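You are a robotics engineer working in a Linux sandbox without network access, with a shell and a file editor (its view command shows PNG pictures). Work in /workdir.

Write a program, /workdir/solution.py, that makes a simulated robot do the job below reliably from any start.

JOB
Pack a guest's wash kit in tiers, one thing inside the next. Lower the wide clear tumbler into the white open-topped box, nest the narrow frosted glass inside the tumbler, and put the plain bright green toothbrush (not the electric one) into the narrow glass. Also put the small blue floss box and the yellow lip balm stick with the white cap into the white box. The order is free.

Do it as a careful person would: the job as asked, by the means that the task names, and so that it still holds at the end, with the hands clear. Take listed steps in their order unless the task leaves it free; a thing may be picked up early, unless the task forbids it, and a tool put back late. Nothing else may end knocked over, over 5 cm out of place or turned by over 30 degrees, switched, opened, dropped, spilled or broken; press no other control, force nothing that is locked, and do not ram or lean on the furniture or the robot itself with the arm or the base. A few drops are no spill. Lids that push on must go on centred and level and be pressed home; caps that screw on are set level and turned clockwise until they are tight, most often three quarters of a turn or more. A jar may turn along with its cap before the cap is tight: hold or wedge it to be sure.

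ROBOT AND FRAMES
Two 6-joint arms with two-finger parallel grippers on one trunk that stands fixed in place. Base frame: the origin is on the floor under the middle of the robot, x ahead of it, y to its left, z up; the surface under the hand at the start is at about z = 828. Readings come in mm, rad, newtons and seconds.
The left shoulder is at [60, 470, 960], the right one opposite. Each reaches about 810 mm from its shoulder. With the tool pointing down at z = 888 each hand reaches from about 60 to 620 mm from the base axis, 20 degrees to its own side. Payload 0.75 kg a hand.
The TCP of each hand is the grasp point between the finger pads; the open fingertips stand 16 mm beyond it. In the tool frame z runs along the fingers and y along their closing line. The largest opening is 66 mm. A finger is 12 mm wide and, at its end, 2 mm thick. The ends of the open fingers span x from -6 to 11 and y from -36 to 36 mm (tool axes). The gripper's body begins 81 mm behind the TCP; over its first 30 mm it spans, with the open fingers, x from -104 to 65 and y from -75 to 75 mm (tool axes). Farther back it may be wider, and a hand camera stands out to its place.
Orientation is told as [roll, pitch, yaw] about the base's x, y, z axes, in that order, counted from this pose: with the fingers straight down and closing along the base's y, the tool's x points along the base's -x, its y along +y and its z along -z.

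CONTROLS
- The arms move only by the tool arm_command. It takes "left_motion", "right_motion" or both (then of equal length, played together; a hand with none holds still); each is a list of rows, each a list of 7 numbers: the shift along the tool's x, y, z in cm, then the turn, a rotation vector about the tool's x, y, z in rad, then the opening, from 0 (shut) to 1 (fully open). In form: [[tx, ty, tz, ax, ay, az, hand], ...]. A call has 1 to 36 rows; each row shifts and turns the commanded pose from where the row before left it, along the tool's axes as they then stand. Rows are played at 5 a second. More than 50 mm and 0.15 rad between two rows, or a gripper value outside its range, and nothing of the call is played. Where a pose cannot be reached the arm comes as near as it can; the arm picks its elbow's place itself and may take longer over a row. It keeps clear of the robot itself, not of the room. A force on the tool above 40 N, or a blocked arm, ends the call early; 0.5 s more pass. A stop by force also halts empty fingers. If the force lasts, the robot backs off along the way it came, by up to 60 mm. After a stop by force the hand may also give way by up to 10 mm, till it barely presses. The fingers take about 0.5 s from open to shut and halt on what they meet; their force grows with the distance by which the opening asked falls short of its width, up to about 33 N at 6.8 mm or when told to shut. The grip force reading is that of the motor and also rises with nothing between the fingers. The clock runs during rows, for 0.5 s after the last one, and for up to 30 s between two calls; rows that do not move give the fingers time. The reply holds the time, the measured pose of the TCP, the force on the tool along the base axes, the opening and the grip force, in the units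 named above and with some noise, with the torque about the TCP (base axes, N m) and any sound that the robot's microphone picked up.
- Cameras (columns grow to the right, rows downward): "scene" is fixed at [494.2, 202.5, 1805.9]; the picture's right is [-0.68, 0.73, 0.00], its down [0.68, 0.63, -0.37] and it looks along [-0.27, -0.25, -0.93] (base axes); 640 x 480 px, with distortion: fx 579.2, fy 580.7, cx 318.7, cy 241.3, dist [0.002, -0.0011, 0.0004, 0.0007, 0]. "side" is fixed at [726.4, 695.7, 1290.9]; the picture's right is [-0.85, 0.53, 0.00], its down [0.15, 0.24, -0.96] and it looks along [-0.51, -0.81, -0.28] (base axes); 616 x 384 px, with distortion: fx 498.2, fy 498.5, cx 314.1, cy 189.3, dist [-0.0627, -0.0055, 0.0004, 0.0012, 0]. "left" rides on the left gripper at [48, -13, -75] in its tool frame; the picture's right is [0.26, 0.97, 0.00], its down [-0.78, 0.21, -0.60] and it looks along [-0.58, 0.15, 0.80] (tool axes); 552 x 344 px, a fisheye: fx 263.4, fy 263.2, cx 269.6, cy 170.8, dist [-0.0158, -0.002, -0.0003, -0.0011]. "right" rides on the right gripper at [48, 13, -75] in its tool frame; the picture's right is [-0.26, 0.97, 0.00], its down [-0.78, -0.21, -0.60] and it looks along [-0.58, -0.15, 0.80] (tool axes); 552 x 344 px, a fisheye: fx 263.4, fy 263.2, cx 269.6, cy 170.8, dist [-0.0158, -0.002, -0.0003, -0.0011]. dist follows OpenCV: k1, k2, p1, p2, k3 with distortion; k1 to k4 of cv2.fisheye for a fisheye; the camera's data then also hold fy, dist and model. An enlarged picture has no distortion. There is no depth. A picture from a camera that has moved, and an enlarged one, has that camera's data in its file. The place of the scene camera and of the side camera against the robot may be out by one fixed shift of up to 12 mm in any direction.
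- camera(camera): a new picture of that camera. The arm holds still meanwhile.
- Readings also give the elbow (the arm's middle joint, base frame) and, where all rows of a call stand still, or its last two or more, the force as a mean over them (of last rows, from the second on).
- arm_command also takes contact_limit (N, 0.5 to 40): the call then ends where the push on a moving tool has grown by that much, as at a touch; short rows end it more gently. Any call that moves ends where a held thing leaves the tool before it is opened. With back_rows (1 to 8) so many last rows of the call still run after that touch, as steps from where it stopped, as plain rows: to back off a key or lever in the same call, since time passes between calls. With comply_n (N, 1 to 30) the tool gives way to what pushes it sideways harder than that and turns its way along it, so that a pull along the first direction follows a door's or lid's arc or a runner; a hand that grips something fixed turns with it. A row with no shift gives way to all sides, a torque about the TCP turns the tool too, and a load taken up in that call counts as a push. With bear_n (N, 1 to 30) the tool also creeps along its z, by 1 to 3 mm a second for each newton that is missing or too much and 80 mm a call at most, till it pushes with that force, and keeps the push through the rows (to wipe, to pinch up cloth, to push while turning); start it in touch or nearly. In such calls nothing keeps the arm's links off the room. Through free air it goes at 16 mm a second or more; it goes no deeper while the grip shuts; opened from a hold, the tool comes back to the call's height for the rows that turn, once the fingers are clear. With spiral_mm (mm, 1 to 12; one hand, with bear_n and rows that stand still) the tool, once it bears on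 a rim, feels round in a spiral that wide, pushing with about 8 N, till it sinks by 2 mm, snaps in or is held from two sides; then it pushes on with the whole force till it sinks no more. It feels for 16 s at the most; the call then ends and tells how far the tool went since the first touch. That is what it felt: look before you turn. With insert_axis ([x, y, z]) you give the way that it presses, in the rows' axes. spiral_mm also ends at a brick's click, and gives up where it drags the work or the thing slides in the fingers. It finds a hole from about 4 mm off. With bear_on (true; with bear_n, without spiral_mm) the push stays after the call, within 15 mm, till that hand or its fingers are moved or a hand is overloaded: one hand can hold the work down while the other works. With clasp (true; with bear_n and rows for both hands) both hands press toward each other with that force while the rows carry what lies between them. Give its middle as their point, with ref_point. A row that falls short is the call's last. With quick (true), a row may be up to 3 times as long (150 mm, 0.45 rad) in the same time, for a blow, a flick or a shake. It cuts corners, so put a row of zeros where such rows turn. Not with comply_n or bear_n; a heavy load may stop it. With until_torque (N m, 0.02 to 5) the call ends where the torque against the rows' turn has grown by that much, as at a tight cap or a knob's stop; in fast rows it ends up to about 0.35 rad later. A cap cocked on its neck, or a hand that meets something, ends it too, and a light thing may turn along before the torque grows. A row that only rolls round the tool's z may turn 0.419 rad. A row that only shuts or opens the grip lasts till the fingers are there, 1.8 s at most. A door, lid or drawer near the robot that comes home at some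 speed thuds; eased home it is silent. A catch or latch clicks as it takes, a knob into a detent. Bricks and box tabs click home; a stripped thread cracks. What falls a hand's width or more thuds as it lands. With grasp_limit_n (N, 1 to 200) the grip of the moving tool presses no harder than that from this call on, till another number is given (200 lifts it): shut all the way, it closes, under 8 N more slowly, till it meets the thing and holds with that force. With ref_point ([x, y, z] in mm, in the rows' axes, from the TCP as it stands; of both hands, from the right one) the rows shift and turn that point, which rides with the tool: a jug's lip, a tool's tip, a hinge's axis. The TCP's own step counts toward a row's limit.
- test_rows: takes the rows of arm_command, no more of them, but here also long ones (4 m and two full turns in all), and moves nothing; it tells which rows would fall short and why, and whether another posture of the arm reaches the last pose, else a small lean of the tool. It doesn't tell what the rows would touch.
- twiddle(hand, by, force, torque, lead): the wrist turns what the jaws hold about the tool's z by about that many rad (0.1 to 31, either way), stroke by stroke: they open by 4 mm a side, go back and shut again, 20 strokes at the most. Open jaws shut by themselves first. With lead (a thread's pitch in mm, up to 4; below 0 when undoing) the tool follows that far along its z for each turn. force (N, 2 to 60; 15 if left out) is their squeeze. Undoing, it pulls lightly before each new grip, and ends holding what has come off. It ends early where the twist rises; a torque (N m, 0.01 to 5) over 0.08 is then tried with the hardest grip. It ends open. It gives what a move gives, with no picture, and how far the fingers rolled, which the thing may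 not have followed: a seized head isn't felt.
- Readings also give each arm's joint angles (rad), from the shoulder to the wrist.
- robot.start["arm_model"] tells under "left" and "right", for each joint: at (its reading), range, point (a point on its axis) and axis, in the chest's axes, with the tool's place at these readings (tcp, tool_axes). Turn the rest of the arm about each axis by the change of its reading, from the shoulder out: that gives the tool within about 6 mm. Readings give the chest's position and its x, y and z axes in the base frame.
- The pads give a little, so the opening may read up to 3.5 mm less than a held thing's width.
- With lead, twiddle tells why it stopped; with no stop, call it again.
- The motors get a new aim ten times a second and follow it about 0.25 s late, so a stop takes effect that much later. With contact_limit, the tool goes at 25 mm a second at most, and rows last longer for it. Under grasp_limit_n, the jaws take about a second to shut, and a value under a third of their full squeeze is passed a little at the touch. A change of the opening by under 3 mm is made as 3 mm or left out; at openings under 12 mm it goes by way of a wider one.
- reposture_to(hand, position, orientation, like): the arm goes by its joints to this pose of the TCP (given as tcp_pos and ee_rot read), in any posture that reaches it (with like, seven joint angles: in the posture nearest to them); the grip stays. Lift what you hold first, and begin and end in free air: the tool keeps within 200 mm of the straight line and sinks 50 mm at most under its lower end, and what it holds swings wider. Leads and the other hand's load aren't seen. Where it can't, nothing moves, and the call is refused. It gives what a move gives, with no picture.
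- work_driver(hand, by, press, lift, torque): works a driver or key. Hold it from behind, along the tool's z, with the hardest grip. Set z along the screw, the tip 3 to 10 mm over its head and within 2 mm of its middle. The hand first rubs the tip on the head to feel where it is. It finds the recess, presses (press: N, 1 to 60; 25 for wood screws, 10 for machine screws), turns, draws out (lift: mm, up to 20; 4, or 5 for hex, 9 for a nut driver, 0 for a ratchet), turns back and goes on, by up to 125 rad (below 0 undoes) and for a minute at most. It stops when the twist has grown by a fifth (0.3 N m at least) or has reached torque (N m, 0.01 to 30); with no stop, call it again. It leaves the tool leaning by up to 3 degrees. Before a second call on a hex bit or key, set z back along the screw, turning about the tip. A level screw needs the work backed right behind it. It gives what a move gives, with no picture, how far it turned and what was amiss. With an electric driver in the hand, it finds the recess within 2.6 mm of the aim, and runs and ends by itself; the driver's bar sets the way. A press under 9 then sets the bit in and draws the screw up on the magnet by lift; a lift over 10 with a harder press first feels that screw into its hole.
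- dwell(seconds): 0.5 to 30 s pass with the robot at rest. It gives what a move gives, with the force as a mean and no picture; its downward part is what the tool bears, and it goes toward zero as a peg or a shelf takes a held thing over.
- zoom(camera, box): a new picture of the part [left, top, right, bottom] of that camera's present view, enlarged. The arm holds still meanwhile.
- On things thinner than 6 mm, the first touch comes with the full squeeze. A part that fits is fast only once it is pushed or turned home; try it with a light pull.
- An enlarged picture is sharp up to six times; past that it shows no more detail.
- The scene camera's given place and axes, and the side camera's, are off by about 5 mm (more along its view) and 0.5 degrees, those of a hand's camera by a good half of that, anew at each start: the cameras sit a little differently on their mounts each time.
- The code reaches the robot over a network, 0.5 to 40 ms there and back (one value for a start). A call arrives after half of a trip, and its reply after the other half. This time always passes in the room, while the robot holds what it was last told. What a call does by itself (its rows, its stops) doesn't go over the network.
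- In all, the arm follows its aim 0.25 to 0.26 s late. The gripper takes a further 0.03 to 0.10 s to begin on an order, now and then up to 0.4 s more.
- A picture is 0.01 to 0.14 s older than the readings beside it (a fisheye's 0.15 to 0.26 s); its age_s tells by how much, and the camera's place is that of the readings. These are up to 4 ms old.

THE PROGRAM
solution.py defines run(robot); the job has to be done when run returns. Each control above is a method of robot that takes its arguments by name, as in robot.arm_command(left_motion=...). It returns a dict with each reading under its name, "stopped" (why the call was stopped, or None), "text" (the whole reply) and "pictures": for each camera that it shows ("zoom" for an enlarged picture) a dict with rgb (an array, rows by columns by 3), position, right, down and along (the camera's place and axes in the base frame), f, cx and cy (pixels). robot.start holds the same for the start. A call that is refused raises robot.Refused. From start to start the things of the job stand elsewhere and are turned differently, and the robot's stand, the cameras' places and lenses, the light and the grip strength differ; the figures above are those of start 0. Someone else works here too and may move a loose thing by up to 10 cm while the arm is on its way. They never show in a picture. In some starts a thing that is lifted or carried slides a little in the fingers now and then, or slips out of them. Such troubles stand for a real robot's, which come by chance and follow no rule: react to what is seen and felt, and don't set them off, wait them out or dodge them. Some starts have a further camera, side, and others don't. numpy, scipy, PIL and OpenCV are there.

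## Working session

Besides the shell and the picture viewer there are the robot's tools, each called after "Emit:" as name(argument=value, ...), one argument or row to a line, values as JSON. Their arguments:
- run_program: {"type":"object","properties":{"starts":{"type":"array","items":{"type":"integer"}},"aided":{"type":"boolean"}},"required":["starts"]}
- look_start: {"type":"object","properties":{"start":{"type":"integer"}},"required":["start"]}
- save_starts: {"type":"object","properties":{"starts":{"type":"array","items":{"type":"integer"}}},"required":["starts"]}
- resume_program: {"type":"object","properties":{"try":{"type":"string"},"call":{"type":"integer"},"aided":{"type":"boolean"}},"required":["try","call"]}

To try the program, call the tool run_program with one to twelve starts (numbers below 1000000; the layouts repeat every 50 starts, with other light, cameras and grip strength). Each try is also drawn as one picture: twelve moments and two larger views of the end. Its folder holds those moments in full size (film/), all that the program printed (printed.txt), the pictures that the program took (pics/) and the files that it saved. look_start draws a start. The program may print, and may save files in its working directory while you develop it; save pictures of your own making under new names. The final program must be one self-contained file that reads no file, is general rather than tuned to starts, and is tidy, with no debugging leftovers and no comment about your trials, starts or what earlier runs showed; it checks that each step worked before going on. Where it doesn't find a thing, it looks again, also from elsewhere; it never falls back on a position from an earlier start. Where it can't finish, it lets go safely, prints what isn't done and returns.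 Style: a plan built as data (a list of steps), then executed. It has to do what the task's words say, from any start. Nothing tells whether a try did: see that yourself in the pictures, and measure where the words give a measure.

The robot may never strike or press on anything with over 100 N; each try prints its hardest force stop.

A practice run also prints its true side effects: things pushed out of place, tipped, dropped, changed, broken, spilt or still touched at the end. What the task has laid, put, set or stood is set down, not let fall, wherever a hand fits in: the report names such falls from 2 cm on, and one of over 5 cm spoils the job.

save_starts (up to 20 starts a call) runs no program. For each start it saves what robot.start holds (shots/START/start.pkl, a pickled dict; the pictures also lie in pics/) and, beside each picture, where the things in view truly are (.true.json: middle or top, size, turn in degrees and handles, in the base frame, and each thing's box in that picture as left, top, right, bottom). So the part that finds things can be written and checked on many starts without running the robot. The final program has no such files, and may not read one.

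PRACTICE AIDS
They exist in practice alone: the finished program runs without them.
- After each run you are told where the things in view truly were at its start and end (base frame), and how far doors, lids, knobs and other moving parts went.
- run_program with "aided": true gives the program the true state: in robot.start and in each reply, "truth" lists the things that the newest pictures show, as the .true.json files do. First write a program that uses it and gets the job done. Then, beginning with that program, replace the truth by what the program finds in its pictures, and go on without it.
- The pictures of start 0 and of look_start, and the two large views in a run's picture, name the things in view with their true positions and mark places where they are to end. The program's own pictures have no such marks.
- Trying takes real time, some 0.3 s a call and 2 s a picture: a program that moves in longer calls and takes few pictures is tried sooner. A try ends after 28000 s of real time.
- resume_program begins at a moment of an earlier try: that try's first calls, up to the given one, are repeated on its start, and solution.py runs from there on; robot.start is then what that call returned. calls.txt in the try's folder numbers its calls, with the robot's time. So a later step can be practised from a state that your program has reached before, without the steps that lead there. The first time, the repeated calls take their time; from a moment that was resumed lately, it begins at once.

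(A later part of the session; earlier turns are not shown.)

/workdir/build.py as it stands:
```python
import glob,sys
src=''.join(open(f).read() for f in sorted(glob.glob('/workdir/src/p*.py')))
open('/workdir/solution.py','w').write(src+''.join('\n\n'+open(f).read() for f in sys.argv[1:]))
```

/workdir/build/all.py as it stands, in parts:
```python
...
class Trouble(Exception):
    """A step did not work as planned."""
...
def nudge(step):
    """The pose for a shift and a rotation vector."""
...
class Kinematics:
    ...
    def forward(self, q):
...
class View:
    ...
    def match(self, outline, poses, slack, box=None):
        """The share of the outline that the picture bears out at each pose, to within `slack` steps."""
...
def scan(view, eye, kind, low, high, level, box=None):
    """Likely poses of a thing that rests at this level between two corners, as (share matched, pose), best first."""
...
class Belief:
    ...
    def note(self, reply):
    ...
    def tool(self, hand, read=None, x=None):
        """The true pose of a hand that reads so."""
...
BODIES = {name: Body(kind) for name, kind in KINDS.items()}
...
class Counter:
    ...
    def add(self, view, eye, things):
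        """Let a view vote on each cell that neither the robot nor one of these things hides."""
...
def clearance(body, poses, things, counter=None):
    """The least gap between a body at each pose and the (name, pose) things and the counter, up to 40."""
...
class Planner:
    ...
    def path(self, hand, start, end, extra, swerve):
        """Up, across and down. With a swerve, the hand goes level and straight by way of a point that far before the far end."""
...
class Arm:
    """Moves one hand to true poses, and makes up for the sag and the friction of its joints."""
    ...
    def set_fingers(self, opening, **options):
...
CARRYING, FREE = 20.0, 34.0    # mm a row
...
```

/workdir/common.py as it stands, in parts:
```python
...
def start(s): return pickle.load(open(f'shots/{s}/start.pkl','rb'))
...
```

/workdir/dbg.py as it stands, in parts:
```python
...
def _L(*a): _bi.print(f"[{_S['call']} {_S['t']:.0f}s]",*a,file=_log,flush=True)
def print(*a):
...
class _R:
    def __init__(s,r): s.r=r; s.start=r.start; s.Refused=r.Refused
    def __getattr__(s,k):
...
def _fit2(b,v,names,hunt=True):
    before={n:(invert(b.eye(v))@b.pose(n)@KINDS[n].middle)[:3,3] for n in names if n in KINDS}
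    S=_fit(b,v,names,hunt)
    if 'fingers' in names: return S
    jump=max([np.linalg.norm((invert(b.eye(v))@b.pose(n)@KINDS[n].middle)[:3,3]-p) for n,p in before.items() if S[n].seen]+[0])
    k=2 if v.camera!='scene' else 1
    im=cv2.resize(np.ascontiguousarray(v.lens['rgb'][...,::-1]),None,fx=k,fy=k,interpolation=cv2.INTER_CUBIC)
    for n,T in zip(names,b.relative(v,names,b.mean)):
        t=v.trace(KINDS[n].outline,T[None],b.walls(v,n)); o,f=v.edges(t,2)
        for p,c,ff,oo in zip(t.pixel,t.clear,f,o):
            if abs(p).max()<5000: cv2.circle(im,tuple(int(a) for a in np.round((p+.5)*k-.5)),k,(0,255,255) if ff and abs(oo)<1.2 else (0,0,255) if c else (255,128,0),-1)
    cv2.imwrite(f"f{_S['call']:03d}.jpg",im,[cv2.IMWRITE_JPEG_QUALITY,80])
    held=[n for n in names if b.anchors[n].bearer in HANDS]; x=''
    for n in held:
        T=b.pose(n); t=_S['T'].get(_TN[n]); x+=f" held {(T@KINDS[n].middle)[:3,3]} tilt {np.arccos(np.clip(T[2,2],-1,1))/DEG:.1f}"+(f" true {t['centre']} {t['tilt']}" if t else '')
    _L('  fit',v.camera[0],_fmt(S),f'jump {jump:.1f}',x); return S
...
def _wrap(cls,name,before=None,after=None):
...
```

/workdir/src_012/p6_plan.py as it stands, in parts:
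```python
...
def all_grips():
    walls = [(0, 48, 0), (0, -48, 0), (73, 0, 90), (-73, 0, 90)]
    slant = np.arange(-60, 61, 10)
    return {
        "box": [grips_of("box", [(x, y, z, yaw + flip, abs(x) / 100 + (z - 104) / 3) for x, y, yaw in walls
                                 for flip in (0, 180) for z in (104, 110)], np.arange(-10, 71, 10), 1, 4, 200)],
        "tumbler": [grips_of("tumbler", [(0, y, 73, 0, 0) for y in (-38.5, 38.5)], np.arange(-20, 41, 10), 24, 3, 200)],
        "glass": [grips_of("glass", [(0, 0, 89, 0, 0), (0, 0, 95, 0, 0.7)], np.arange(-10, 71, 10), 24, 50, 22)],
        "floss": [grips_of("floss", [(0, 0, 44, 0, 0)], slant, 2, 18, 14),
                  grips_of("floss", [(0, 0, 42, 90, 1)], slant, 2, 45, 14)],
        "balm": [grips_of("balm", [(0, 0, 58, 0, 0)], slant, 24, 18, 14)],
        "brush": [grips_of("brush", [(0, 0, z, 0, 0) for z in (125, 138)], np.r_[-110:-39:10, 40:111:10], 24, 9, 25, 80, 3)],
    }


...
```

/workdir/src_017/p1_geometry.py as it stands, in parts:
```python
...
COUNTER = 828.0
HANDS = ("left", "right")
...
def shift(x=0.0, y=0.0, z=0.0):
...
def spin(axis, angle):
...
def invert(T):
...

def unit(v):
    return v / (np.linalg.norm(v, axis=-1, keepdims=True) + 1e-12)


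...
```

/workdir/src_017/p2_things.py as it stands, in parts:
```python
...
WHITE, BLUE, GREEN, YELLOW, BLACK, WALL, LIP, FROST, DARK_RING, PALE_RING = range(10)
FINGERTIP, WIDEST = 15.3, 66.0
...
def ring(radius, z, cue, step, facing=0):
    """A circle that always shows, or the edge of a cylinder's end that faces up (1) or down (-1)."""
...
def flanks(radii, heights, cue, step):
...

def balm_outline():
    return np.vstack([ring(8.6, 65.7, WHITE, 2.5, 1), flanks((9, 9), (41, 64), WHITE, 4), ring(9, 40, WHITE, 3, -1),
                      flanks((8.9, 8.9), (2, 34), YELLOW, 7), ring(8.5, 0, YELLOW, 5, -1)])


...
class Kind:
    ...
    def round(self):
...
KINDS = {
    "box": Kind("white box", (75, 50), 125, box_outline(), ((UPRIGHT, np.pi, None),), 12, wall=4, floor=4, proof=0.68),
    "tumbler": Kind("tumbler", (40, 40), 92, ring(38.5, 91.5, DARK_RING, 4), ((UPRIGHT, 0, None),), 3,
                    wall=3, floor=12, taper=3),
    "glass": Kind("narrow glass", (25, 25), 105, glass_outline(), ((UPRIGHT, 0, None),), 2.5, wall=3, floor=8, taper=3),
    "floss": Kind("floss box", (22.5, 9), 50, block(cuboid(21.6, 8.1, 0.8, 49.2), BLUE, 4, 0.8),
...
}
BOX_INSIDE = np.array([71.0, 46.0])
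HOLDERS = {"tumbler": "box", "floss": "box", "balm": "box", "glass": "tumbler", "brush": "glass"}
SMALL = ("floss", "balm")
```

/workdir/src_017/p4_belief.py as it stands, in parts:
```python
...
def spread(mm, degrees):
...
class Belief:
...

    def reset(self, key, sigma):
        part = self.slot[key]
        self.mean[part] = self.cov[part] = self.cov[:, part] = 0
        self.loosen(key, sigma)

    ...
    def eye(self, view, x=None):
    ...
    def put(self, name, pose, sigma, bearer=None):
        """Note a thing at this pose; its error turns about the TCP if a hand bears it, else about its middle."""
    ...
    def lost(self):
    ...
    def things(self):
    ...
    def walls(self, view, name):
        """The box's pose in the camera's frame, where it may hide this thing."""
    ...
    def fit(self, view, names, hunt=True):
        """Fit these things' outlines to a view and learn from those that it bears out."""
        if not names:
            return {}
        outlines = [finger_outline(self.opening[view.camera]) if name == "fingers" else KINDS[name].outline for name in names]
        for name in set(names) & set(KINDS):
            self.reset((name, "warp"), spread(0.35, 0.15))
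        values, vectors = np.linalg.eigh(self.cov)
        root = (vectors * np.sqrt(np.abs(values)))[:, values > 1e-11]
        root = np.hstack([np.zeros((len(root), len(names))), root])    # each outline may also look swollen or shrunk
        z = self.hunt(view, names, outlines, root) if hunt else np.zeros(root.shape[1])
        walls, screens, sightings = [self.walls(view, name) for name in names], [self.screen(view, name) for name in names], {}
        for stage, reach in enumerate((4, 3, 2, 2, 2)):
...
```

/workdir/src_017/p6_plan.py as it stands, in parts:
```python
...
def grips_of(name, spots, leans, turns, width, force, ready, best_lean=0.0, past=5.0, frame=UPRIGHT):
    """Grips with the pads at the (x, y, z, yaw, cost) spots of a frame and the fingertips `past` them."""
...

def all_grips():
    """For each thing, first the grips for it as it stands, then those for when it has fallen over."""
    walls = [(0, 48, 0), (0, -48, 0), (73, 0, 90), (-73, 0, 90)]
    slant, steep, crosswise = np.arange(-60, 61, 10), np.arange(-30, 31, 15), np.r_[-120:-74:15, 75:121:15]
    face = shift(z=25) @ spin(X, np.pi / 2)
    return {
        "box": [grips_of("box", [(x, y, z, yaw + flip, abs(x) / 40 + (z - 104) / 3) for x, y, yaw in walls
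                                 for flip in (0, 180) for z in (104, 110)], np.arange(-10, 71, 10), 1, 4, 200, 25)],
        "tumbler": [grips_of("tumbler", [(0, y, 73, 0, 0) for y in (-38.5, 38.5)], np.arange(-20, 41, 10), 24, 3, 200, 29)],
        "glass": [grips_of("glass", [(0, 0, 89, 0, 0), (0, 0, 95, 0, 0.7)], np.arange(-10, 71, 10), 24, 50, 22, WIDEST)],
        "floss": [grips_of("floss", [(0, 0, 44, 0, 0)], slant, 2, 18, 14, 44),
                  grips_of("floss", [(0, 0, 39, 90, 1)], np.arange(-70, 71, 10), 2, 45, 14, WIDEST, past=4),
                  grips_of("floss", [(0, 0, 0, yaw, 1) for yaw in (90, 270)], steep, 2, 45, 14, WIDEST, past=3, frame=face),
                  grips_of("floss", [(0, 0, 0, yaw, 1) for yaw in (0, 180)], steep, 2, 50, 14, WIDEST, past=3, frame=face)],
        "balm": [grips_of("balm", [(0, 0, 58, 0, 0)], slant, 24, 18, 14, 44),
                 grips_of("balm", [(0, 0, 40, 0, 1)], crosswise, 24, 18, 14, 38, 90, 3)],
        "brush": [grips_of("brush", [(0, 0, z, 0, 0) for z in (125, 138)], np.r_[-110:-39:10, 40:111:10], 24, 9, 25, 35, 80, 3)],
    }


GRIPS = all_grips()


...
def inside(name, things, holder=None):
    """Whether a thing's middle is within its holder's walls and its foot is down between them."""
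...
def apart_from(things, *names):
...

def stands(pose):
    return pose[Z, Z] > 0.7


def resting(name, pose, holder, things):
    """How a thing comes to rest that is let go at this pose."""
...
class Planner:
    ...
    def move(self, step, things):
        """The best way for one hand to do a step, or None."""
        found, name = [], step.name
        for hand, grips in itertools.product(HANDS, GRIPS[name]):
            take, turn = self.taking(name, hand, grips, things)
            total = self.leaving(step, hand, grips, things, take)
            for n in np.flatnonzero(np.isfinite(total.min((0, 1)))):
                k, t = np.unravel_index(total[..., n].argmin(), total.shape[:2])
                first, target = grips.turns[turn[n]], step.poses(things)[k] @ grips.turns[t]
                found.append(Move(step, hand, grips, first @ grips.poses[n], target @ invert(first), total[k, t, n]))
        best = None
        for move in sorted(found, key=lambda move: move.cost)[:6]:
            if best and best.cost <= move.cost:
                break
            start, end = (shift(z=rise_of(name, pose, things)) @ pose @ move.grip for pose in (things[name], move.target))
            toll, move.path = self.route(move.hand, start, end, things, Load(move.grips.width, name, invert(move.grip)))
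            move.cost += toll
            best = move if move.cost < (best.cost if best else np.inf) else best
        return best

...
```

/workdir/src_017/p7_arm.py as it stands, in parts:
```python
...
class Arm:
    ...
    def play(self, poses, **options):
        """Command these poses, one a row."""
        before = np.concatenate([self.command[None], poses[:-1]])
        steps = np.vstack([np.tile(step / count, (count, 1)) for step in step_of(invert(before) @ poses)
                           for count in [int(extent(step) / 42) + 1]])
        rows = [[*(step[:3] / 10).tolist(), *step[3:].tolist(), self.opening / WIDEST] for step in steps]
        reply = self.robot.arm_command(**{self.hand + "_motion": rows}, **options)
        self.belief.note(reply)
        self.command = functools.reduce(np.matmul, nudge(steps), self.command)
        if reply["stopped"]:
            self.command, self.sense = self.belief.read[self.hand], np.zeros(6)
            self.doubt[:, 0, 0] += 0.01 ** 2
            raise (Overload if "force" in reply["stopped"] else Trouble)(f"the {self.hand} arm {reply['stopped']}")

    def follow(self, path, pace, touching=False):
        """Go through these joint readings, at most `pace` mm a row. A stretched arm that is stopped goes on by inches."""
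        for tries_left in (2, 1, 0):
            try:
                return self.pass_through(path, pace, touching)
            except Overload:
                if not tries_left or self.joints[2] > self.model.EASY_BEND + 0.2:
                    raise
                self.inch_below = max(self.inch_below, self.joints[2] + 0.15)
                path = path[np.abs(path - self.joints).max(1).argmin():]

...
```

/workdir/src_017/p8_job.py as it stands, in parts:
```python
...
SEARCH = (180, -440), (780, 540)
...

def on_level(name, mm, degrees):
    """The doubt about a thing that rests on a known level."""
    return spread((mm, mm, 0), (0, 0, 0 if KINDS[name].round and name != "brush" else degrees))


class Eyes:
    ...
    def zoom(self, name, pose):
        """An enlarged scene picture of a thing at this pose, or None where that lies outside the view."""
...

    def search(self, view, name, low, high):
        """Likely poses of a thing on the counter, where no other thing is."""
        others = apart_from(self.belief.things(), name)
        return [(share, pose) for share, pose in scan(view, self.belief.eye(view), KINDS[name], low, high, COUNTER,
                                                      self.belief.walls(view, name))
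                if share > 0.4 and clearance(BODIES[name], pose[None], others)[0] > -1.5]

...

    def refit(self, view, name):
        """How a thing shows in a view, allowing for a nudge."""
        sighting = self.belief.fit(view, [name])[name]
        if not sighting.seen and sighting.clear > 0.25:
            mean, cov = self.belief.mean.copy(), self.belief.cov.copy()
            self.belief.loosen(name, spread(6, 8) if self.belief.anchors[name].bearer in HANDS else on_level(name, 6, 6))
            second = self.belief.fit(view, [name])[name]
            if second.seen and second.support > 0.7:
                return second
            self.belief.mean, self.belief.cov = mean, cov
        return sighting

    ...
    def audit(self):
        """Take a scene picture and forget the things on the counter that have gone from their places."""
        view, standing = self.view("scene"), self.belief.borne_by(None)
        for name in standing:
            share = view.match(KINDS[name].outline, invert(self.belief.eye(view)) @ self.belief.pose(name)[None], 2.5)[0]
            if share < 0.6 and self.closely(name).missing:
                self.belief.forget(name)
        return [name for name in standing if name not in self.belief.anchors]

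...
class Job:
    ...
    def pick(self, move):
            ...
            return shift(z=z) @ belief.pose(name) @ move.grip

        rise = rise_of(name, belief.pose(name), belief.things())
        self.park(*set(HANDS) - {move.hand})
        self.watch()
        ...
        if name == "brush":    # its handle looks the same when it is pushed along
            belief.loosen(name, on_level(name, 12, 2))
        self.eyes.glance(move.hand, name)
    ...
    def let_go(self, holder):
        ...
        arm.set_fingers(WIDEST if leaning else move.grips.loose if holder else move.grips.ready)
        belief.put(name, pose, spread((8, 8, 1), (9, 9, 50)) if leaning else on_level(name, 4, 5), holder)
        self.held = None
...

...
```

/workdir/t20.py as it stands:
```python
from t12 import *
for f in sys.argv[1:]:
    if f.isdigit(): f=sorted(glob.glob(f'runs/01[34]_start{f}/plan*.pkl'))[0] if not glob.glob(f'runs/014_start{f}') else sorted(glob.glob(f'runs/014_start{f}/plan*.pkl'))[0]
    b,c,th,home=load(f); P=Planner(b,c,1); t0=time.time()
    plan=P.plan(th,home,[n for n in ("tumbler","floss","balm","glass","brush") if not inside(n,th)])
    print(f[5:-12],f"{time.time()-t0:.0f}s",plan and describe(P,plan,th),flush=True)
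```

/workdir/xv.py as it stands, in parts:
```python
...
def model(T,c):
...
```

```bash
cd /workdir && python3 - <<'E'
def sub(p,*pairs):
    s=open(p).read()
    for a,b in pairs:
        assert s.count(a)==1,(p,a,s.count(a))
        s=s.replace(a,b)
    open(p,'w').write(s)
sub('src/p1_geometry.py',('''def unit(v):''','''def stands(pose):
    return pose[Z, Z] > 0.7


def unit(v):'''))
sub('src/p2_things.py',('''def balm_outline():''','''def lying_glass_outline():
    return np.vstack([flanks((21.9, 24.7), (3, 102), FROST, 5), ring(24.8, 105, FROST, 5, 1), ring(21.8, 0, FROST, 5, -1)])


def balm_outline():'''),
('''BOX_INSIDE = np''','''LYING_GLASS = replace(KINDS["glass"], outline=lying_glass_outline(), grain=7, proof=0.85,
                      rests=((shift(-52.5, 0, 22) @ spin(Y, np.pi / 2 - 3 / 105), np.pi, None),))
BOX_INSIDE = np'''),
('''SMALL = ("floss", "balm")
''','''SMALL = ("floss", "balm")


def outline_of(name, pose):
    return (LYING_GLASS if name == "glass" and not stands(pose) else KINDS[name]).outline
'''))
sub('src/p4_belief.py',('''else KINDS[name].outline for name in names]''','''else outline_of(name, self.pose(name))
                    for name in names]'''),
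('''    def reset(self, key, sigma):''','''    def state(self):
        return self.mean.copy(), self.cov.copy(), dict(self.anchors)

    def restore(self, state):
        self.mean, self.cov, self.anchors = (part.copy() for part in state)

    def reset(self, key, sigma):'''))
sub('src/p6_plan.py',('''def stands(pose):
    return pose[Z, Z] > 0.7


''',''),
('''def all_grips():
    """For each thing, first the grips for it as it stands, then those for when it has fallen over."""
    walls''','''def usual_grips():
    walls'''),
('''    slant, steep, crosswise = np.arange(-60, 61, 10), np.arange(-30, 31, 15), np.r_[-120:-74:15, 75:121:15]
    face = shift(z=25) @ spin(X, np.pi / 2)
''','''    slant = np.arange(-60, 61, 10)
'''),
('''WIDEST, past=4),
                  grips_of("floss", [(0, 0, 0, yaw, 1) for yaw in (90, 270)], steep, 2, 45, 14, WIDEST, past=3, frame=face),
                  grips_of("floss", [(0, 0, 0, yaw, 1) for yaw in (0, 180)], steep, 2, 50, 14, WIDEST, past=3, frame=face)],
        "balm": [grips_of("balm", [(0, 0, 58, 0, 0)], slant, 24, 18, 14, 44),
                 grips_of("balm", [(0, 0, 40, 0, 1)], crosswise, 24, 18, 14, 38, 90, 3)],
''','''WIDEST, past=4)],
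        "balm": [grips_of("balm", [(0, 0, 58, 0, 0)], slant, 24, 18, 14, 44)],
'''),
('''GRIPS = all_grips()
''','''def fallen_grips():
    face, steep = shift(z=25) @ spin(X, np.pi / 2), np.arange(-30, 31, 15)
    return {
        "glass": [grips_of("glass", [(0, 0, 62, 0, 0)], [-70, -60, -50, 50, 60, 70], 24, 48, 22, WIDEST, 60)],
        "floss": [grips_of("floss", [(0, 0, 0, yaw + flip, 1) for flip in (0, 180)], steep, 2, width, 14, WIDEST, past=3, frame=face)
                  for yaw, width in ((90, 45), (0, 50))],
        "balm": [grips_of("balm", [(0, 0, 40, 0, 1)], np.r_[-120:-74:15, 75:121:15], 24, 18, 14, 38, 90, 3)],
    }


GRIPS, FALLEN_GRIPS = usual_grips(), fallen_grips()


def holds_for(name, things):
    """Each hand with each set of grips that may suit a thing as it rests."""
    return itertools.product(HANDS, GRIPS[name] + ([] if stands(things[name]) else FALLEN_GRIPS.get(name, [])))
'''),
('''        found, name = [], step.name
        for hand, grips in itertools.product(HANDS, GRIPS[name]):''','''        found, name = [], step.name
        for hand, grips in holds_for(name, things):'''),
('''        for hand, grips in itertools.product(HANDS, GRIPS[name]):
            ends''','''        for hand, grips in holds_for(name, things):
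            ends'''))
sub('src/p8_job.py',('''def on_level(name, mm, degrees):
    """The doubt about a thing that rests on a known level."""
    return spread((mm, mm, 0), (0, 0, 0 if KINDS[name].round and name != "brush" else degrees))''','''def on_level(mm, degrees):
    """The doubt about a thing that rests on a known level."""
    return spread((mm, mm, 0), (0, 0, degrees))'''),
('on_level(name, 6, 6)','on_level(6, 6)'),('on_level(name, 12, 2)','on_level(12, 2)'),('on_level(name, 4, 5)','on_level(4, 5)'),
('''        for name in standing:
            share = view.match(KINDS[name].outline, invert(self.belief.eye(view)) @ self.belief.pose(name)[None], 2.5)[0]
''','''        for name in standing:
            pose = self.belief.pose(name)
            share = view.match(outline_of(name, pose), invert(self.belief.eye(view)) @ pose[None], 2.5)[0]
'''),
('''            mean, cov = self.belief.mean.copy(), self.belief.cov.copy()
''','''            before = self.belief.state()
'''),('''            self.belief.mean, self.belief.cov = mean, cov
''','''            self.belief.restore(before)
'''))
s=open('src/p8_job.py').read()
old=s[s.index("    def search(self, view"):s.index("    def refit(")]
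new='''    def search(self, view, name, kind, low, high):
        """Likely poses of a thing on the counter, where no other thing is."""
        others = apart_from(self.belief.things(), name)
        return [(share, pose) for share, pose in scan(view, self.belief.eye(view), kind, low, high, COUNTER, self.belief.walls(view, name))
                if share > 0.4 and clearance(BODIES[name], pose[None], others)[0] > -1.5]

    def adopt(self, view, name, poses, support=0.0):
        """Note a thing at that one of the poses which the view bears out best. Returns whether it bears out any."""
        belief = self.belief
        before = best = belief.state()
        for pose in poses:
            if name == "box" and belief.last.get(name, pose)[:3, X] @ pose[:3, X] < 0:    # it keeps the way round that it had
                pose = pose @ spin(Z, np.pi)
            boxed = name != "box" and inside(name, {**belief.things(), name: pose}, "box")
            belief.put(name, shift(z=KINDS["box"].floor * boxed) @ pose, on_level(30, 15), "box" if boxed else None)
            sighting = belief.fit(view, [name], hunt=False)[name]
            if sighting.seen and sighting.support > support:
                best, support = belief.state(), sighting.support
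            belief.restore(before)
        belief.restore(best)
        return best is not before

    def likeliest(self, name, kind, low, high):
        """Search the scene picture, and the likely places again in enlarged ones. Returns (view, pose) or None."""
        likely, close = self.search(self.scene, name, kind, low, high), []
        for share, pose in likely[:4]:
            view = self.zoom(name, pose) if share > likely[0][0] - 0.15 else None
            if view:
                middle = (pose @ kind.middle)[:2, 3]
                close += [(*item, view) for item in self.search(view, name, kind, middle - 12, middle + 12)]
        share, pose, view = max(close, key=lambda item: item[0], default=(0, None, None))
        return (view, pose) if share > kind.proof else None

    def find(self, name, low=SEARCH[0], high=SEARCH[1]):
        """Look for a thing with the scene camera. A glass that is not found standing may lie, either way round."""
        found = self.likeliest(name, KINDS[name], low, high)
        if not (found and self.adopt(found[0], name, found[1:])) and name == "glass":
            found = self.likeliest(name, LYING_GLASS, low, high)
            if found:
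                view, pose = found
                middle = shift(*(pose @ LYING_GLASS.middle)[:3, 3])
                self.adopt(view, name, [pose, middle @ spin(Z, np.pi) @ invert(middle) @ pose], 0.8)

    def find_from(self, hand):
        """Look for the lost things in a hand's picture."""
        view = self.view(hand)
        self.belief.fit(view, list(self.belief.things()))
        for name in self.belief.lost():
            found = self.search(view, name, KINDS[name], *SEARCH)
            if found and found[0][0] > KINDS[name].proof + 0.1:
                self.adopt(view, name, [found[0][1]])
        self.counter.add(view, self.belief.eye(view), self.belief.things())

'''
open('src/p8_job.py','w').write(s.replace(old,new))
E
sed -i 's/t=v.trace(KINDS\[n\].outline,T/t=v.trace(outline_of(n,b.pose(n)),T/' dbg.py
grep -n "on_level\|GRIPS" src/*.py; cat t21.py; sed -n 1,3p runs/016_start6/calls.txt; grep -n "^39[0-9]\|^40[0-3]" runs/016_start6/calls.txt | cut -c1-150
```

```text
src/p6_plan.py:65:GRIPS, FALLEN_GRIPS = usual_grips(), fallen_grips()
src/p6_plan.py:70:    return itertools.product(HANDS, GRIPS[name] + ([] if stands(things[name]) else FALLEN_GRIPS.get(name, [])))
src/p6_plan.py:399:        for grips in GRIPS[name]:
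src/p6_plan.py:412:        grips, carry = GRIPS["box"][0], np.full(len(poses), np.inf)
src/p8_job.py:21:def on_level(mm, degrees):
src/p8_job.py:66:            belief.put(name, shift(z=KINDS["box"].floor * boxed) @ pose, on_level(30, 15), "box" if boxed else None)
src/p8_job.py:110:            self.belief.loosen(name, spread(6, 8) if self.belief.anchors[name].bearer in HANDS else on_level(6, 6))
src/p8_job.py:249:            belief.loosen(name, on_level(12, 2))
src/p8_job.py:347:        belief.put(name, pose, spread((8, 8, 1), (9, 9, 50)) if leaning else on_level(4, 5), holder)
from t9 import *
# fallen things at random places, box at its station with the tumbler in
rng=np.random.default_rng(int(sys.argv[1]))
for s in map(int,sys.argv[2:]):
    x=setup(s)
    if not x: continue
    b,c,th=x; P=Planner(b,c,1); home=th['box']; plan=P.plan(th,home,list(HOLDERS))
    for st in plan:
        if st.name=='floss': break
        th=after(P.move(st,th),th)
    for name,ri in (('floss',1),('balm',1),('floss',2)):
        for _ in range(200):
            u=rng.random(); p=(1-u)*th[name][:2,3]+u*th['box'][:2,3]+rng.normal(0,25,2)
            T=shift(z=COUNTER)@flat([*p,rng.uniform(0,6.28)])@KINDS[name].rests[ri][0]
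            if clearance(BODIES[name],T[None],apart_from(th,name))[0]>3 and c.at(c.room,apply(T,BODIES[name].points)).min()>0 and not inside(name,{**th,name:T},'box'): break
        t={**th,name:T}; t0=time.time(); todo=[n for n in HOLDERS if not inside(n,t)]
        for caution in (1,0):
            pl=Planner(b,c,caution).plan(t,home,todo)
            if pl: break
        print(s,name,ri,'gap %.0f'%clearance(BODIES[name],T[None],apart_from(th,name))[0],caution,f'{time.time()-t0:.0f}s',pl and describe(Planner(b,c,caution),pl,t)[:130],flush=True)
1 5.2 s arm_command
2 9.7 s arm_command
3 9.8 s camera
390:390 597.7 s camera
391:391 604.1 s arm_command
392:392 604.1 s camera
393:393 608.0 s arm_command
394:394 608.0 s camera
395:395 609.3 s zoom
396:396 609.4 s zoom
397:397 609.5 s zoom
398:398 609.6 s zoom
399:399 613.0 s arm_command
400:400 613.1 s camera
401:401 618.7 s arm_command
402:402 618.7 s camera
403:403 625.4 s arm_command
```

```bash
cd /workdir && sed -i 's/grain=7, proof=0.85/grain=7, proof=0.75/' src/p2_things.py && python3 build.py dbg.py && grep -n "STOP\|>>" runs/016_start6/log.txt | cut -c1-150; sed -n '386,389p;410,420p' runs/016_start6/calls.txt; python3 t20.py runs/016_start6/plan030.pkl
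```

```text
15:[30 61s] >> Plan: move the white box to where it is easier to take; set the tumbler aside; set the floss box aside; bring the white box within reac
239:[367 545s] STOP stopped in row 10 (right hand): the held thing left the tool; the commanded pose is now the measured one [440.6, -5.5, 966.2] w 18
240:[367 545s] >> Trouble: the right arm stopped in row 10 (right hand): the held thing left the tool; the commanded pose is now the measured one
251:[393 608s] >> Trouble: not found: narrow glass
261:[416 660s] >> Plan: put the white box back
292:[458 706s] >> Plan: 
299:[465 706s] >> Not done: put the narrow glass into the tumbler; put the toothbrush into the narrow glass
386 586.1 s camera
387 591.1 s arm_command
388 591.1 s camera
389 597.7 s arm_command
410 644.1 s arm_command
411 644.1 s camera
412 650.5 s arm_command
413 650.6 s camera
414 656.9 s arm_command
415 656.9 s camera
416 660.5 s arm_command
417 660.7 s camera
418 661.9 s arm_command
419 668.0 s arm_command
420 668.1 s camera
016_start6 34s box@440,0,93 r50:11 | tum@480,420 l0:4 | flo@340,120 l10:3 | box@460,300,168 l30:2 | tum l0:3 | flo l0:7 | bal@440,80 r50:3 | bal l10:5 | gla@440,0 r30:2 | gla l30:5 | box@596,4,78 l40:10 | bru r70:5
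```

Emit:
resume_program(
  try="016_start6",
  call=393,
  aided=true,
)

```text
start 6: the program crashed; ended at 608 s after 0 calls; force stops 0; side effects: brush glass tipped; brush box was pushed out of place; picture: runs/019_start6/film.png
truly, at the start (base frame, mm): rinsing cup middle [445.0, 155.0, 874.0], turned 76.0 degrees; brush box middle [613.0, -21.0, 890.0], turned 78.0 degrees; toothbrush glass middle [500.0, -253.0, 881.0], turned 10.0 degrees; toothbrush middle [384.0, -120.0, 833.0], turned -90.0 degrees; floss box middle [367.0, 129.0, 853.0], turned -78.0 degrees; lip balm middle [430.0, -210.0, 856.0], turned -90.0 degrees; lip balm cap middle [430.0, -210.0, 881.0], turned -90.0 degrees
truly, at the end (base frame, mm): rinsing cup middle [488.0, 287.0, 878.0], turned -103.0 degrees; brush box middle [463.0, 295.0, 890.0], turned 168.0 degrees; toothbrush glass middle [424.0, 51.0, 851.0], turned 24.0 degrees; toothbrush middle [384.0, -120.0, 833.0], turned -90.0 degrees; floss box middle [417.0, 282.0, 857.0], turned -12.0 degrees; lip balm middle [416.0, 303.0, 860.0], turned -164.0 degrees; lip balm cap middle [416.0, 303.0, 885.0], turned -167.0 degrees
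truly, parts that move: ultraviolet box start button slides from 0 (shut) to 3 (open) mm: -0 at the start, -0 to -0 on the way, -0 at the end; soap dispenser pump slides from 0 (shut) to 14 (open) mm: -0 at the start, -0 to -0 on the way, -0 at the end; ultraviolet box lid turns from 0 (shut) to 100 (open) degrees: -0 at the start, -0 to -0 on the way, -0 at the end; top vanity drawer slides from 0 (shut) to 350 (open) mm: 0 at the start, 0 to 0 on the way, 0 at the end; top right bench drawer slides from 0 (shut) to 380 (open) mm: 0 at the start, 0 to 0 on the way, 0 at the end
Traceback (most recent call last):
  File "solution.py", line 2021, in run
    try: _run(_R(robot))
         ~~~~^^^^^^^^^^^
  File "solution.py", line 1947, in run
    job = Job(robot)
  File "solution.py", line 1634, in __init__
    self.eyes, self.planner = Eyes(robot, self.belief, self.counter), Planner(self.belief, self.counter, 0, self.failures)
                              ~~~~^^^^^^^^^^^^^^^^^^^^^^^^^^^^^^^^^^
  File "solution.py", line 1508, in __init__
    belief.fit(belief.take(hand, robot.start["pictures"][hand]), ["fingers"])
                                 ~~~~~~~~~~~~~~~~~~~~~~~^^^^^^
KeyError: 'left'
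```

```bash
cd /workdir && python3 - <<'E'
s=open('dbg.py').read()
s=s.replace("s.start=r.start; s.Refused=r.Refused","s.start=r.start if all(h in r.start['pictures'] for h in HANDS) else {**r.start,'pictures':{h:r.camera(camera=h)['pictures'][h] for h in HANDS}}; s.Refused=r.Refused")
open('dbg.py','w').write(s)
E
python3 build.py dbg.py
```

```text
(no output)
```

Emit:
resume_program(
  try="016_start6",
  call=393,
  aided=true,
)

```text
start 6: the program ran to its end; ended at 996 s after 235 calls; force stops 0; side effects: brush box was pushed out of place; picture: runs/020_start6/film.png
truly, at the start (base frame, mm): rinsing cup middle [445.0, 155.0, 874.0], turned 76.0 degrees; brush box middle [613.0, -21.0, 890.0], turned 78.0 degrees; toothbrush glass middle [500.0, -253.0, 881.0], turned 10.0 degrees; toothbrush middle [384.0, -120.0, 833.0], turned -90.0 degrees; floss box middle [367.0, 129.0, 853.0], turned -78.0 degrees; lip balm middle [430.0, -210.0, 856.0], turned -90.0 degrees; lip balm cap middle [430.0, -210.0, 881.0], turned -90.0 degrees
truly, at the end (base frame, mm): rinsing cup middle [488.0, 287.0, 878.0], turned -103.0 degrees; brush box middle [463.0, 295.0, 890.0], turned 168.0 degrees; toothbrush glass middle [491.0, 287.0, 897.0], turned 39.0 degrees; toothbrush middle [477.0, 297.0, 945.0], turned 127.0 degrees; floss box middle [417.0, 282.0, 857.0], turned -12.0 degrees; lip balm middle [416.0, 303.0, 860.0], turned -164.0 degrees; lip balm cap middle [416.0, 303.0, 885.0], turned -167.0 degrees
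truly, parts that move: ultraviolet box start button slides from 0 (shut) to 3 (open) mm: -0 at the start, -0 to -0 on the way, -0 at the end; soap dispenser pump slides from 0 (shut) to 14 (open) mm: -0 at the start, -0 to -0 on the way, -0 at the end; ultraviolet box lid turns from 0 (shut) to 100 (open) degrees: -0 at the start, -0 to -0 on the way, -0 at the end; middle vanity drawer slides from 0 (shut) to 350 (open) mm: 0 at the start, 0 to 0 on the way, 0 at the end; battery tester test button slides from 0 (shut) to 3 (open) mm: -0 at the start, -0 to -0 on the way, -0 at the end; top vanity drawer slides from 0 (shut) to 350 (open) mm: 0 at the start, 0 to 0 on the way, 0 at the end
[29] Trouble: not found: floss box, lip balm
[67] Trouble: the left arm stopped in row 8 (left hand): the held thing left the tool; the commanded pose is now the measured one
[82] Trouble: the rows must be a list of 1 to 36 entries
[232] Not done: put the floss box into the white box; put the lip balm into the white box
```

```bash
cd /workdir && sed -n 1,140p runs/020_start6/log.txt | cut -c1-200 | grep -v "settle\|fingers\| lower"
```

```text
[2 0s]   fit s box:1.0/0.96 jump 10.6 
[3 0s]   fit s tum:0.8/0.87 jump 2.2 
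[7 0s]   fit s gla:1.0/0.27! jump 0.0 
[8 0s]   fit s gla:1.0/0.97 jump 1.0 
[8 0s]   fit s gla:1.0/0.71 jump 1.2 
[11 0s]   fit s bru:0.8/0.98 jump 2.0 
[13 621s]   fit l box:0.8/0.99 tum:0.6/0.89 gla:1.0/0.65 bru:0.3/0.88 jump 12.4 
[15 627s]   fit l box:0.3/0.77 tum:0.3/0.94 gla:1.0/0.87 bru:0.7/0.90 jump 4.8 
[17 633s]   fit l box:0.4/0.96 tum:0.5/0.86 gla:1.0/0.86 bru:1.0/0.65 jump 2.2 
[19 639s]   fit l box:1.0/0.89 tum:1.0/0.93 gla:0.6/0.70 bru:0.9/0.72 jump 1.4 
[22 646s]   fit r box:0.5/0.71 tum:0.3/0.00? gla:0.9/0.75 bru:1.0/0.93 jump 32.3 
[24 652s]   fit r box:0.6/0.94 tum:0.3/0.39? gla:0.8/0.71 bru:1.0/0.97 jump 6.8 
[26 659s]   fit r box:1.0/0.92 gla:1.0/0.78 bru:1.0/0.93 jump 0.9 
[28 665s]   fit r gla:1.0/0.88 bru:0.7/1.00 jump 2.8 
[29 668s] >> Trouble: not found: floss box, lip balm
[32 673s]   fit l box:0.8/0.97 tum:0.6/0.82 gla:1.0/0.74 bru:0.2/0.87? jump 0.2 
[34 678s]   fit l box:0.3/0.80 tum:0.2/0.87? gla:1.0/0.88 bru:0.6/0.92 jump 1.4 
[36 684s]   fit l box:0.4/0.92 tum:0.5/0.82 gla:1.0/0.84 bru:1.0/0.76 jump 0.6 
[38 690s]   fit l box:1.0/0.89 tum:1.0/0.93 gla:0.5/0.81 bru:0.9/0.75 jump 0.4 
[41 698s]   fit r box:0.4/0.62 gla:0.7/0.83 bru:1.0/0.90 jump 0.9 
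[43 702s]   fit r box:0.6/0.96 tum:0.2/0.67? gla:0.8/0.67 bru:1.0/0.87 jump 0.5 
[45 708s]   fit r box:1.0/0.90 gla:1.0/0.71 bru:1.0/0.90 jump 1.0 
[47 715s]   fit r gla:1.0/0.96 bru:0.7/0.98 jump 1.5 
[48 718s] >> Plan: move the narrow glass to where it is easier to take; put the narrow glass into the tumbler; put the toothbrush into the narrow glass
[48 718s] PICK glass left lean 60 cost 3.0 from [444.5   2.4 850. ] to [460. 140. 828.]
[53 735s]   fit l box:0.2/1.00? gla:1.0/0.79 bru:0.6/0.76 jump 1.4 
[55 737s]   fit l gla:1.0/0.80 bru:0.5/0.70 jump 1.0 
[58 739s]   fit l gla:0.9/0.71 bru:0.5/0.75 jump 1.3 
[66 749s]   fit l gla:0.8/0.78 bru:0.5/0.62 jump 1.0  held [422.2  50.9 866.2] tilt 89.7 true [422.0, 51.0, 865.0] 89
[66 749s] PLACE move the narrow glass to where it is easier to take
[67 753s] STOP stopped in row 8 (left hand): the held thing left the tool; the commanded pose is now the measured one [414.8, 65.7, 934.3] w 0.0
[67 753s] >> Trouble: the left arm stopped in row 8 (left hand): the held thing left the tool; the commanded pose is now the measured one
[76 765s]   fit s gla:1.0/0.32! jump 0.0 
[77 765s]   fit s gla:1.0/1.00 jump 0.7 
[77 765s]   fit s gla:1.0/0.67 jump 1.7 
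[77 765s] >> Plan: move the narrow glass to where it is easier to take; put the narrow glass into the tumbler; put the toothbrush into the narrow glass
[77 765s] PICK glass left lean 60 cost 3.1 from [441.3   8.2 850. ] to [460. 180. 828.]
[82 788s]   fit l box:0.4/0.79 gla:0.8/0.84 jump 1.3 
[82 788s] >> Trouble: the rows must be a list of 1 to 36 entries
[86 798s] >> Plan: move the narrow glass to where it is easier to take; put the narrow glass into the tumbler; put the toothbrush into the narrow glass
[86 798s] PICK glass left lean 50 cost 3.3 from [441.4   8.2 850. ] to [460. 180. 828.]
[90 812s]   fit l gla:0.4/0.79 bru:1.0/0.65 jump 0.6 
[92 814s]   fit l gla:0.7/0.63 bru:0.9/0.37? jump 0.2 
[94 815s]   fit l gla:0.8/0.65 bru:0.9/0.70 jump 1.3 
[100 822s]   fit l gla:1.0/0.51? bru:0.7/0.40? jump 0.0  held [422.8  57.7 864.9] tilt 87.9 true [422.0, 58.0, 864.0] 89
[101 822s]   fit s gla:0.7/0.96 jump 1.0  held [422.5  58.2 865.7] tilt 88.7 true [422.0, 58.0, 864.0] 89
[101 822s] PLACE move the narrow glass to where it is easier to take
[104 832s]   fit l gla:1.0/0.44? bru:1.0/0.77 jump 1.5  held [404.2 128.7 898.9] tilt 50.7 true [404.0, 129.0, 898.0] 51
[105 832s]   fit s gla:0.7/0.91 jump 0.6  held [404.4 129.1 898.7] tilt 50.7 true [404.0, 129.0, 898.0] 51
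[109 839s]   fit l box:0.3/0.69 gla:0.9/0.87 jump 0.8  held [461.1 177.7 905.5] tilt 0.8 true [461.0, 178.0, 904.0] 0
[111 841s]   fit l box:0.2/0.82? gla:0.9/0.90 jump 0.2  held [459.5 178.8 898. ] tilt 0.3 true [459.0, 179.0, 897.0] 1
[117 848s] LETGO glass [461.7 180.9 829.8]
[120 853s]   fit l box:0.4/0.86 tum:0.3/1.00 gla:1.0/0.91 jump 2.0 
[120 853s] PICK glass left lean 10 cost 4.0 from [461.1 179.9 828. ] to [486.9 288.3 844. ]
[124 860s]   fit l gla:1.0/0.84 bru:1.0/0.66 jump 0.7 
[127 863s]   fit l gla:1.0/0.93 bru:1.0/0.55? jump 0.4 
[133 870s]   fit l gla:1.0/0.80 bru:0.8/0.56 jump 1.3  held [461.1 180.8 894.9] tilt 0.8 true [460.0, 180.0, 895.0] 1
[133 870s] PLACE put the narrow glass into the tumbler
[136 872s]   fit s box:0.5/0.91 jump 0.2 
[136 872s]   low until [467.6 191.6 941.3] of [ 489.   285.3 1075.2]
[138 877s]   fit l box:0.3/0.79 tum:0.3/1.00 gla:1.0/0.80 bru:0.3/0.89 jump 0.7  held [ 466.6  234.  1044.2] tilt 0.6 true [466.0, 233.0, 1043.0] 1
[139 877s]   fit s box:0.8/0.96 jump 0.2 
[142 880s]   fit l box:0.6/0.88 tum:0.7/0.65 gla:1.0/0.77 jump 2.0  held [ 485.8  288.6 1026.5] tilt 2.1 true [488.0, 287.0, 1025.0] 1
[143 880s]   fit s box:1.0/0.95 jump 0.2 
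[146 884s]   fit l box:0.5/0.72 tum:0.7/0.71 gla:1.0/0.70 jump 0.7  held [ 486.7  286.6 1020.3] tilt 0.1 true [489.0, 285.0, 1019.0] 1
[147 884s]   fit s box:0.9/0.95 jump 0.2 
[160 901s] LETGO glass [489.4 286.9 844.9]
[163 905s]   fit l box:0.6/0.76 tum:0.9/0.81 gla:1.0/0.59 jump 2.7 
[163 905s] PICK brush left lean 50 cost 9.6 from [ 476.7 -114.3  833. ] to [490.3 289.1 852. ]
[167 914s]   fit l box:0.4/0.76 bru:0.6/1.00 jump 1.9 
[169 915s]   fit l bru:0.8/0.96 jump 1.8 
[172 918s]   fit l bru:0.9/0.94 jump 0.4 
[182 931s]   fit l box:0.2/0.86? bru:0.9/0.70 jump 4.7  held [ 385.  -112.5  841.1] tilt 85.8 true [382.0, -119.0, 849.0] 89
[182 931s] PLACE put the toothbrush into the narrow glass
[182 931s]   low until [ 334.6 -110.4  862.8] of [ 474.4  279.8 1118.8]
[186 950s]   fit l box:0.9/0.95 tum:1.0/0.75 gla:1.0/0.20! bru:0.8/0.72 jump 0.9  held [ 491.   209.8 1086.8] tilt 27.0 true [481.0, 208.0, 1086.0] 27
[187 950s]   fit s box:0.8/0.99 jump 0.2 
[190 954s]   fit l tum:0.5/0.75 gla:0.6/0.35? bru:0.9/0.56 jump 1.2  held [ 489.8  286.6 1064.6] tilt 1.7 true [482.0, 287.0, 1067.0] 4
[191 954s]   fit s box:0.9/0.97 jump 0.0 
[193 956s]   fit l box:0.2/0.93? tum:0.6/0.65 gla:0.6/0.32? bru:0.9/0.62 jump 3.2  held [ 489.8  287.2 1059.1] tilt 0.6 true [483.0, 288.0, 1064.0] 2
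[194 956s]   fit s box:0.9/0.97 jump 0.1 
[210 977s] LETGO brush [494.1 288.4 851.5]
[213 981s]   fit l box:0.9/0.81 tum:1.0/0.85 gla:1.0/0.27? bru:1.0/0.08! jump 1.0 
[214 981s]   fit s bru:1.0/0.82 jump 15.3 
[218 992s]   fit s box:1.0/0.96 jump 0.1 
[219 992s]   fit s tum:0.8/0.73 jump 0.1 
[220 992s]   fit s gla:1.0/0.50? jump 0.0 
[220 992s]   fit s gla:1.0/0.50? jump 0.0 
[226 992s]   fit s bru:1.0/0.76 jump 4.6 
[227 992s] >> Plan: 
[229 992s]   fit s box:1.0/0.96 jump 0.1 
[230 992s]   fit s tum:0.7/0.70 jump 0.1 
[231 992s]   fit s gla:1.0/0.61 jump 0.3 
[232 992s]   fit s bru:1.0/0.82 jump 2.0 
[232 992s] >> Not done: put the floss box into the white box; put the lip balm into the white box
[232 992s] END real 1206 cpu 69
```

```bash
cd /workdir && python3 - <<'E'
p='src/p7_arm.py'; s=open(p).read()
old=s[s.index("        rows = [[*(step[:3] / 10)"):s.index("    def follow(")]
new='''        for part in np.array_split(steps, (len(steps) - 1) // 36 + 1):
            rows = [[*(step[:3] / 10).tolist(), *step[3:].tolist(), self.opening / WIDEST] for step in part]
            reply = self.robot.arm_command(**{self.hand + "_motion": rows}, **options)
            self.belief.note(reply)
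            self.command = functools.reduce(np.matmul, nudge(part), self.command)
            if reply["stopped"]:
                self.command, self.sense = self.belief.read[self.hand], np.zeros(6)
                self.doubt[:, 0, 0] += 0.01 ** 2
                raise (Overload if "force" in reply["stopped"] else Trouble)(f"the {self.hand} arm {reply['stopped']}")

'''
open(p,'w').write(s.replace(old,new))
E
cat > t28.py <<'E'
import glob,re,sys,numpy as np
np.set_printoptions(suppress=True,precision=1,linewidth=200)
R={}
for d in [d for k in sys.argv[1:] for d in glob.glob(f'runs/{k}_*')]:
    place=None; last=None
    for l in open(d+'/log.txt'):
        if 'PLACE' in l: place=l.split('PLACE')[1].strip(); last=None
        m=re.search(r'held \[(.*?)\] tilt (\S+) true \[(.*?)\] (\S+)',l)
        if m and ' fit s' not in l: last=(np.array(m[1].split(),float)-np.array(m[3].split(','),float),float(m[2])-float(m[4]))
        if 'LETGO' in l and last and 'into' in place: R.setdefault(l.split()[3],[]).append((np.hypot(*last[0][:2]),last[0][2],last[1],d[5:]))
for n,r in R.items():
    r.sort(); a=np.array([x[:3] for x in r]); print(n,len(r),'xy',np.percentile(a[:,0],[50,75,90,100]),'z',np.percentile(a[:,1],[0,10,50,90,100]),'tilt',np.percentile(a[:,2],[0,50,100]),[x[3] for x in r[-3:]])
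E
python3 t28.py 016 017 018
```

```text
tumbler 36 xy [ 5.1  6.7  8.8 10.3] z [-3.7 -0.8  0.4  2.1  7.8] tilt [-3.7 -1.6  1.8] ['018_start61', '017_start33', '017_start37']
floss 36 xy [4.5 5.3 8.2 9.4] z [-1.7 -1.3 -0.7 -0.2  3.4] tilt [-1.3 -0.2  0.8] ['018_start61', '017_start37', '017_start33']
balm 36 xy [3.9 6.5 7.3 8.7] z [2.7 3.7 4.6 5.9 9.8] tilt [-0.9 -0.7  0.7] ['016_start31', '017_start33', '017_start37']
glass 35 xy [4.1 5.2 7.6 8.8] z [-1.1 -0.5  0.1  0.8  0.9] tilt [-2.1 -0.5  1.1] ['017_start37', '016_start33', '017_start33']
brush 33 xy [ 7.2  9.6 12.1 14.8] z [-4.9 -3.  -1.3  1.   3.5] tilt [-3.7 -0.7  0.4] ['017_start33', '016_start31', '018_start61']
```

```bash
cd /workdir && cat > inj.py <<'E'
# practice only: drop things on purpose to exercise the recovery
_rng=np.random.default_rng(int(_time.time()*1000)%2**31); _J={}
_DROP={n:_rng.choice(['low','high','high']) for n in list(_rng.choice(['floss','balm'],1))+list(_rng.choice(['floss','balm','glass','brush','tumbler'],1))}
_wrap(Job,'place',lambda s,st:_J.update(job=s,step=st))
_pass=Arm.pass_through
def _pass2(s,path,pace,touching):
    job=_J.get('job'); name=job and job.held and job.held.hand==s.hand and job.held.name
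    if name in _DROP and pace==CARRYING and _J['step'].name==name and _J['step'].holder and len(path)>8:
        z=s.belief.tool(s.hand,s.model.forward(path))[:,2,3]
        if (np.ptp(z)>60)==(_DROP[name]=='high'):
            k=_rng.integers(3,len(path)); _pass(s,path[:k],pace,touching); _L('>> INJECT',name,_DROP.pop(name),s.belief.pose(name)[:3,3])
            s.set_fingers(min(WIDEST,s.width+9)); s.set_fingers(0); raise Trouble('dropped')
    return _pass(s,path,pace,touching)
Arm.pass_through=_pass2
E
python3 build.py dbg.py inj.py
```

```text
(no output)
```

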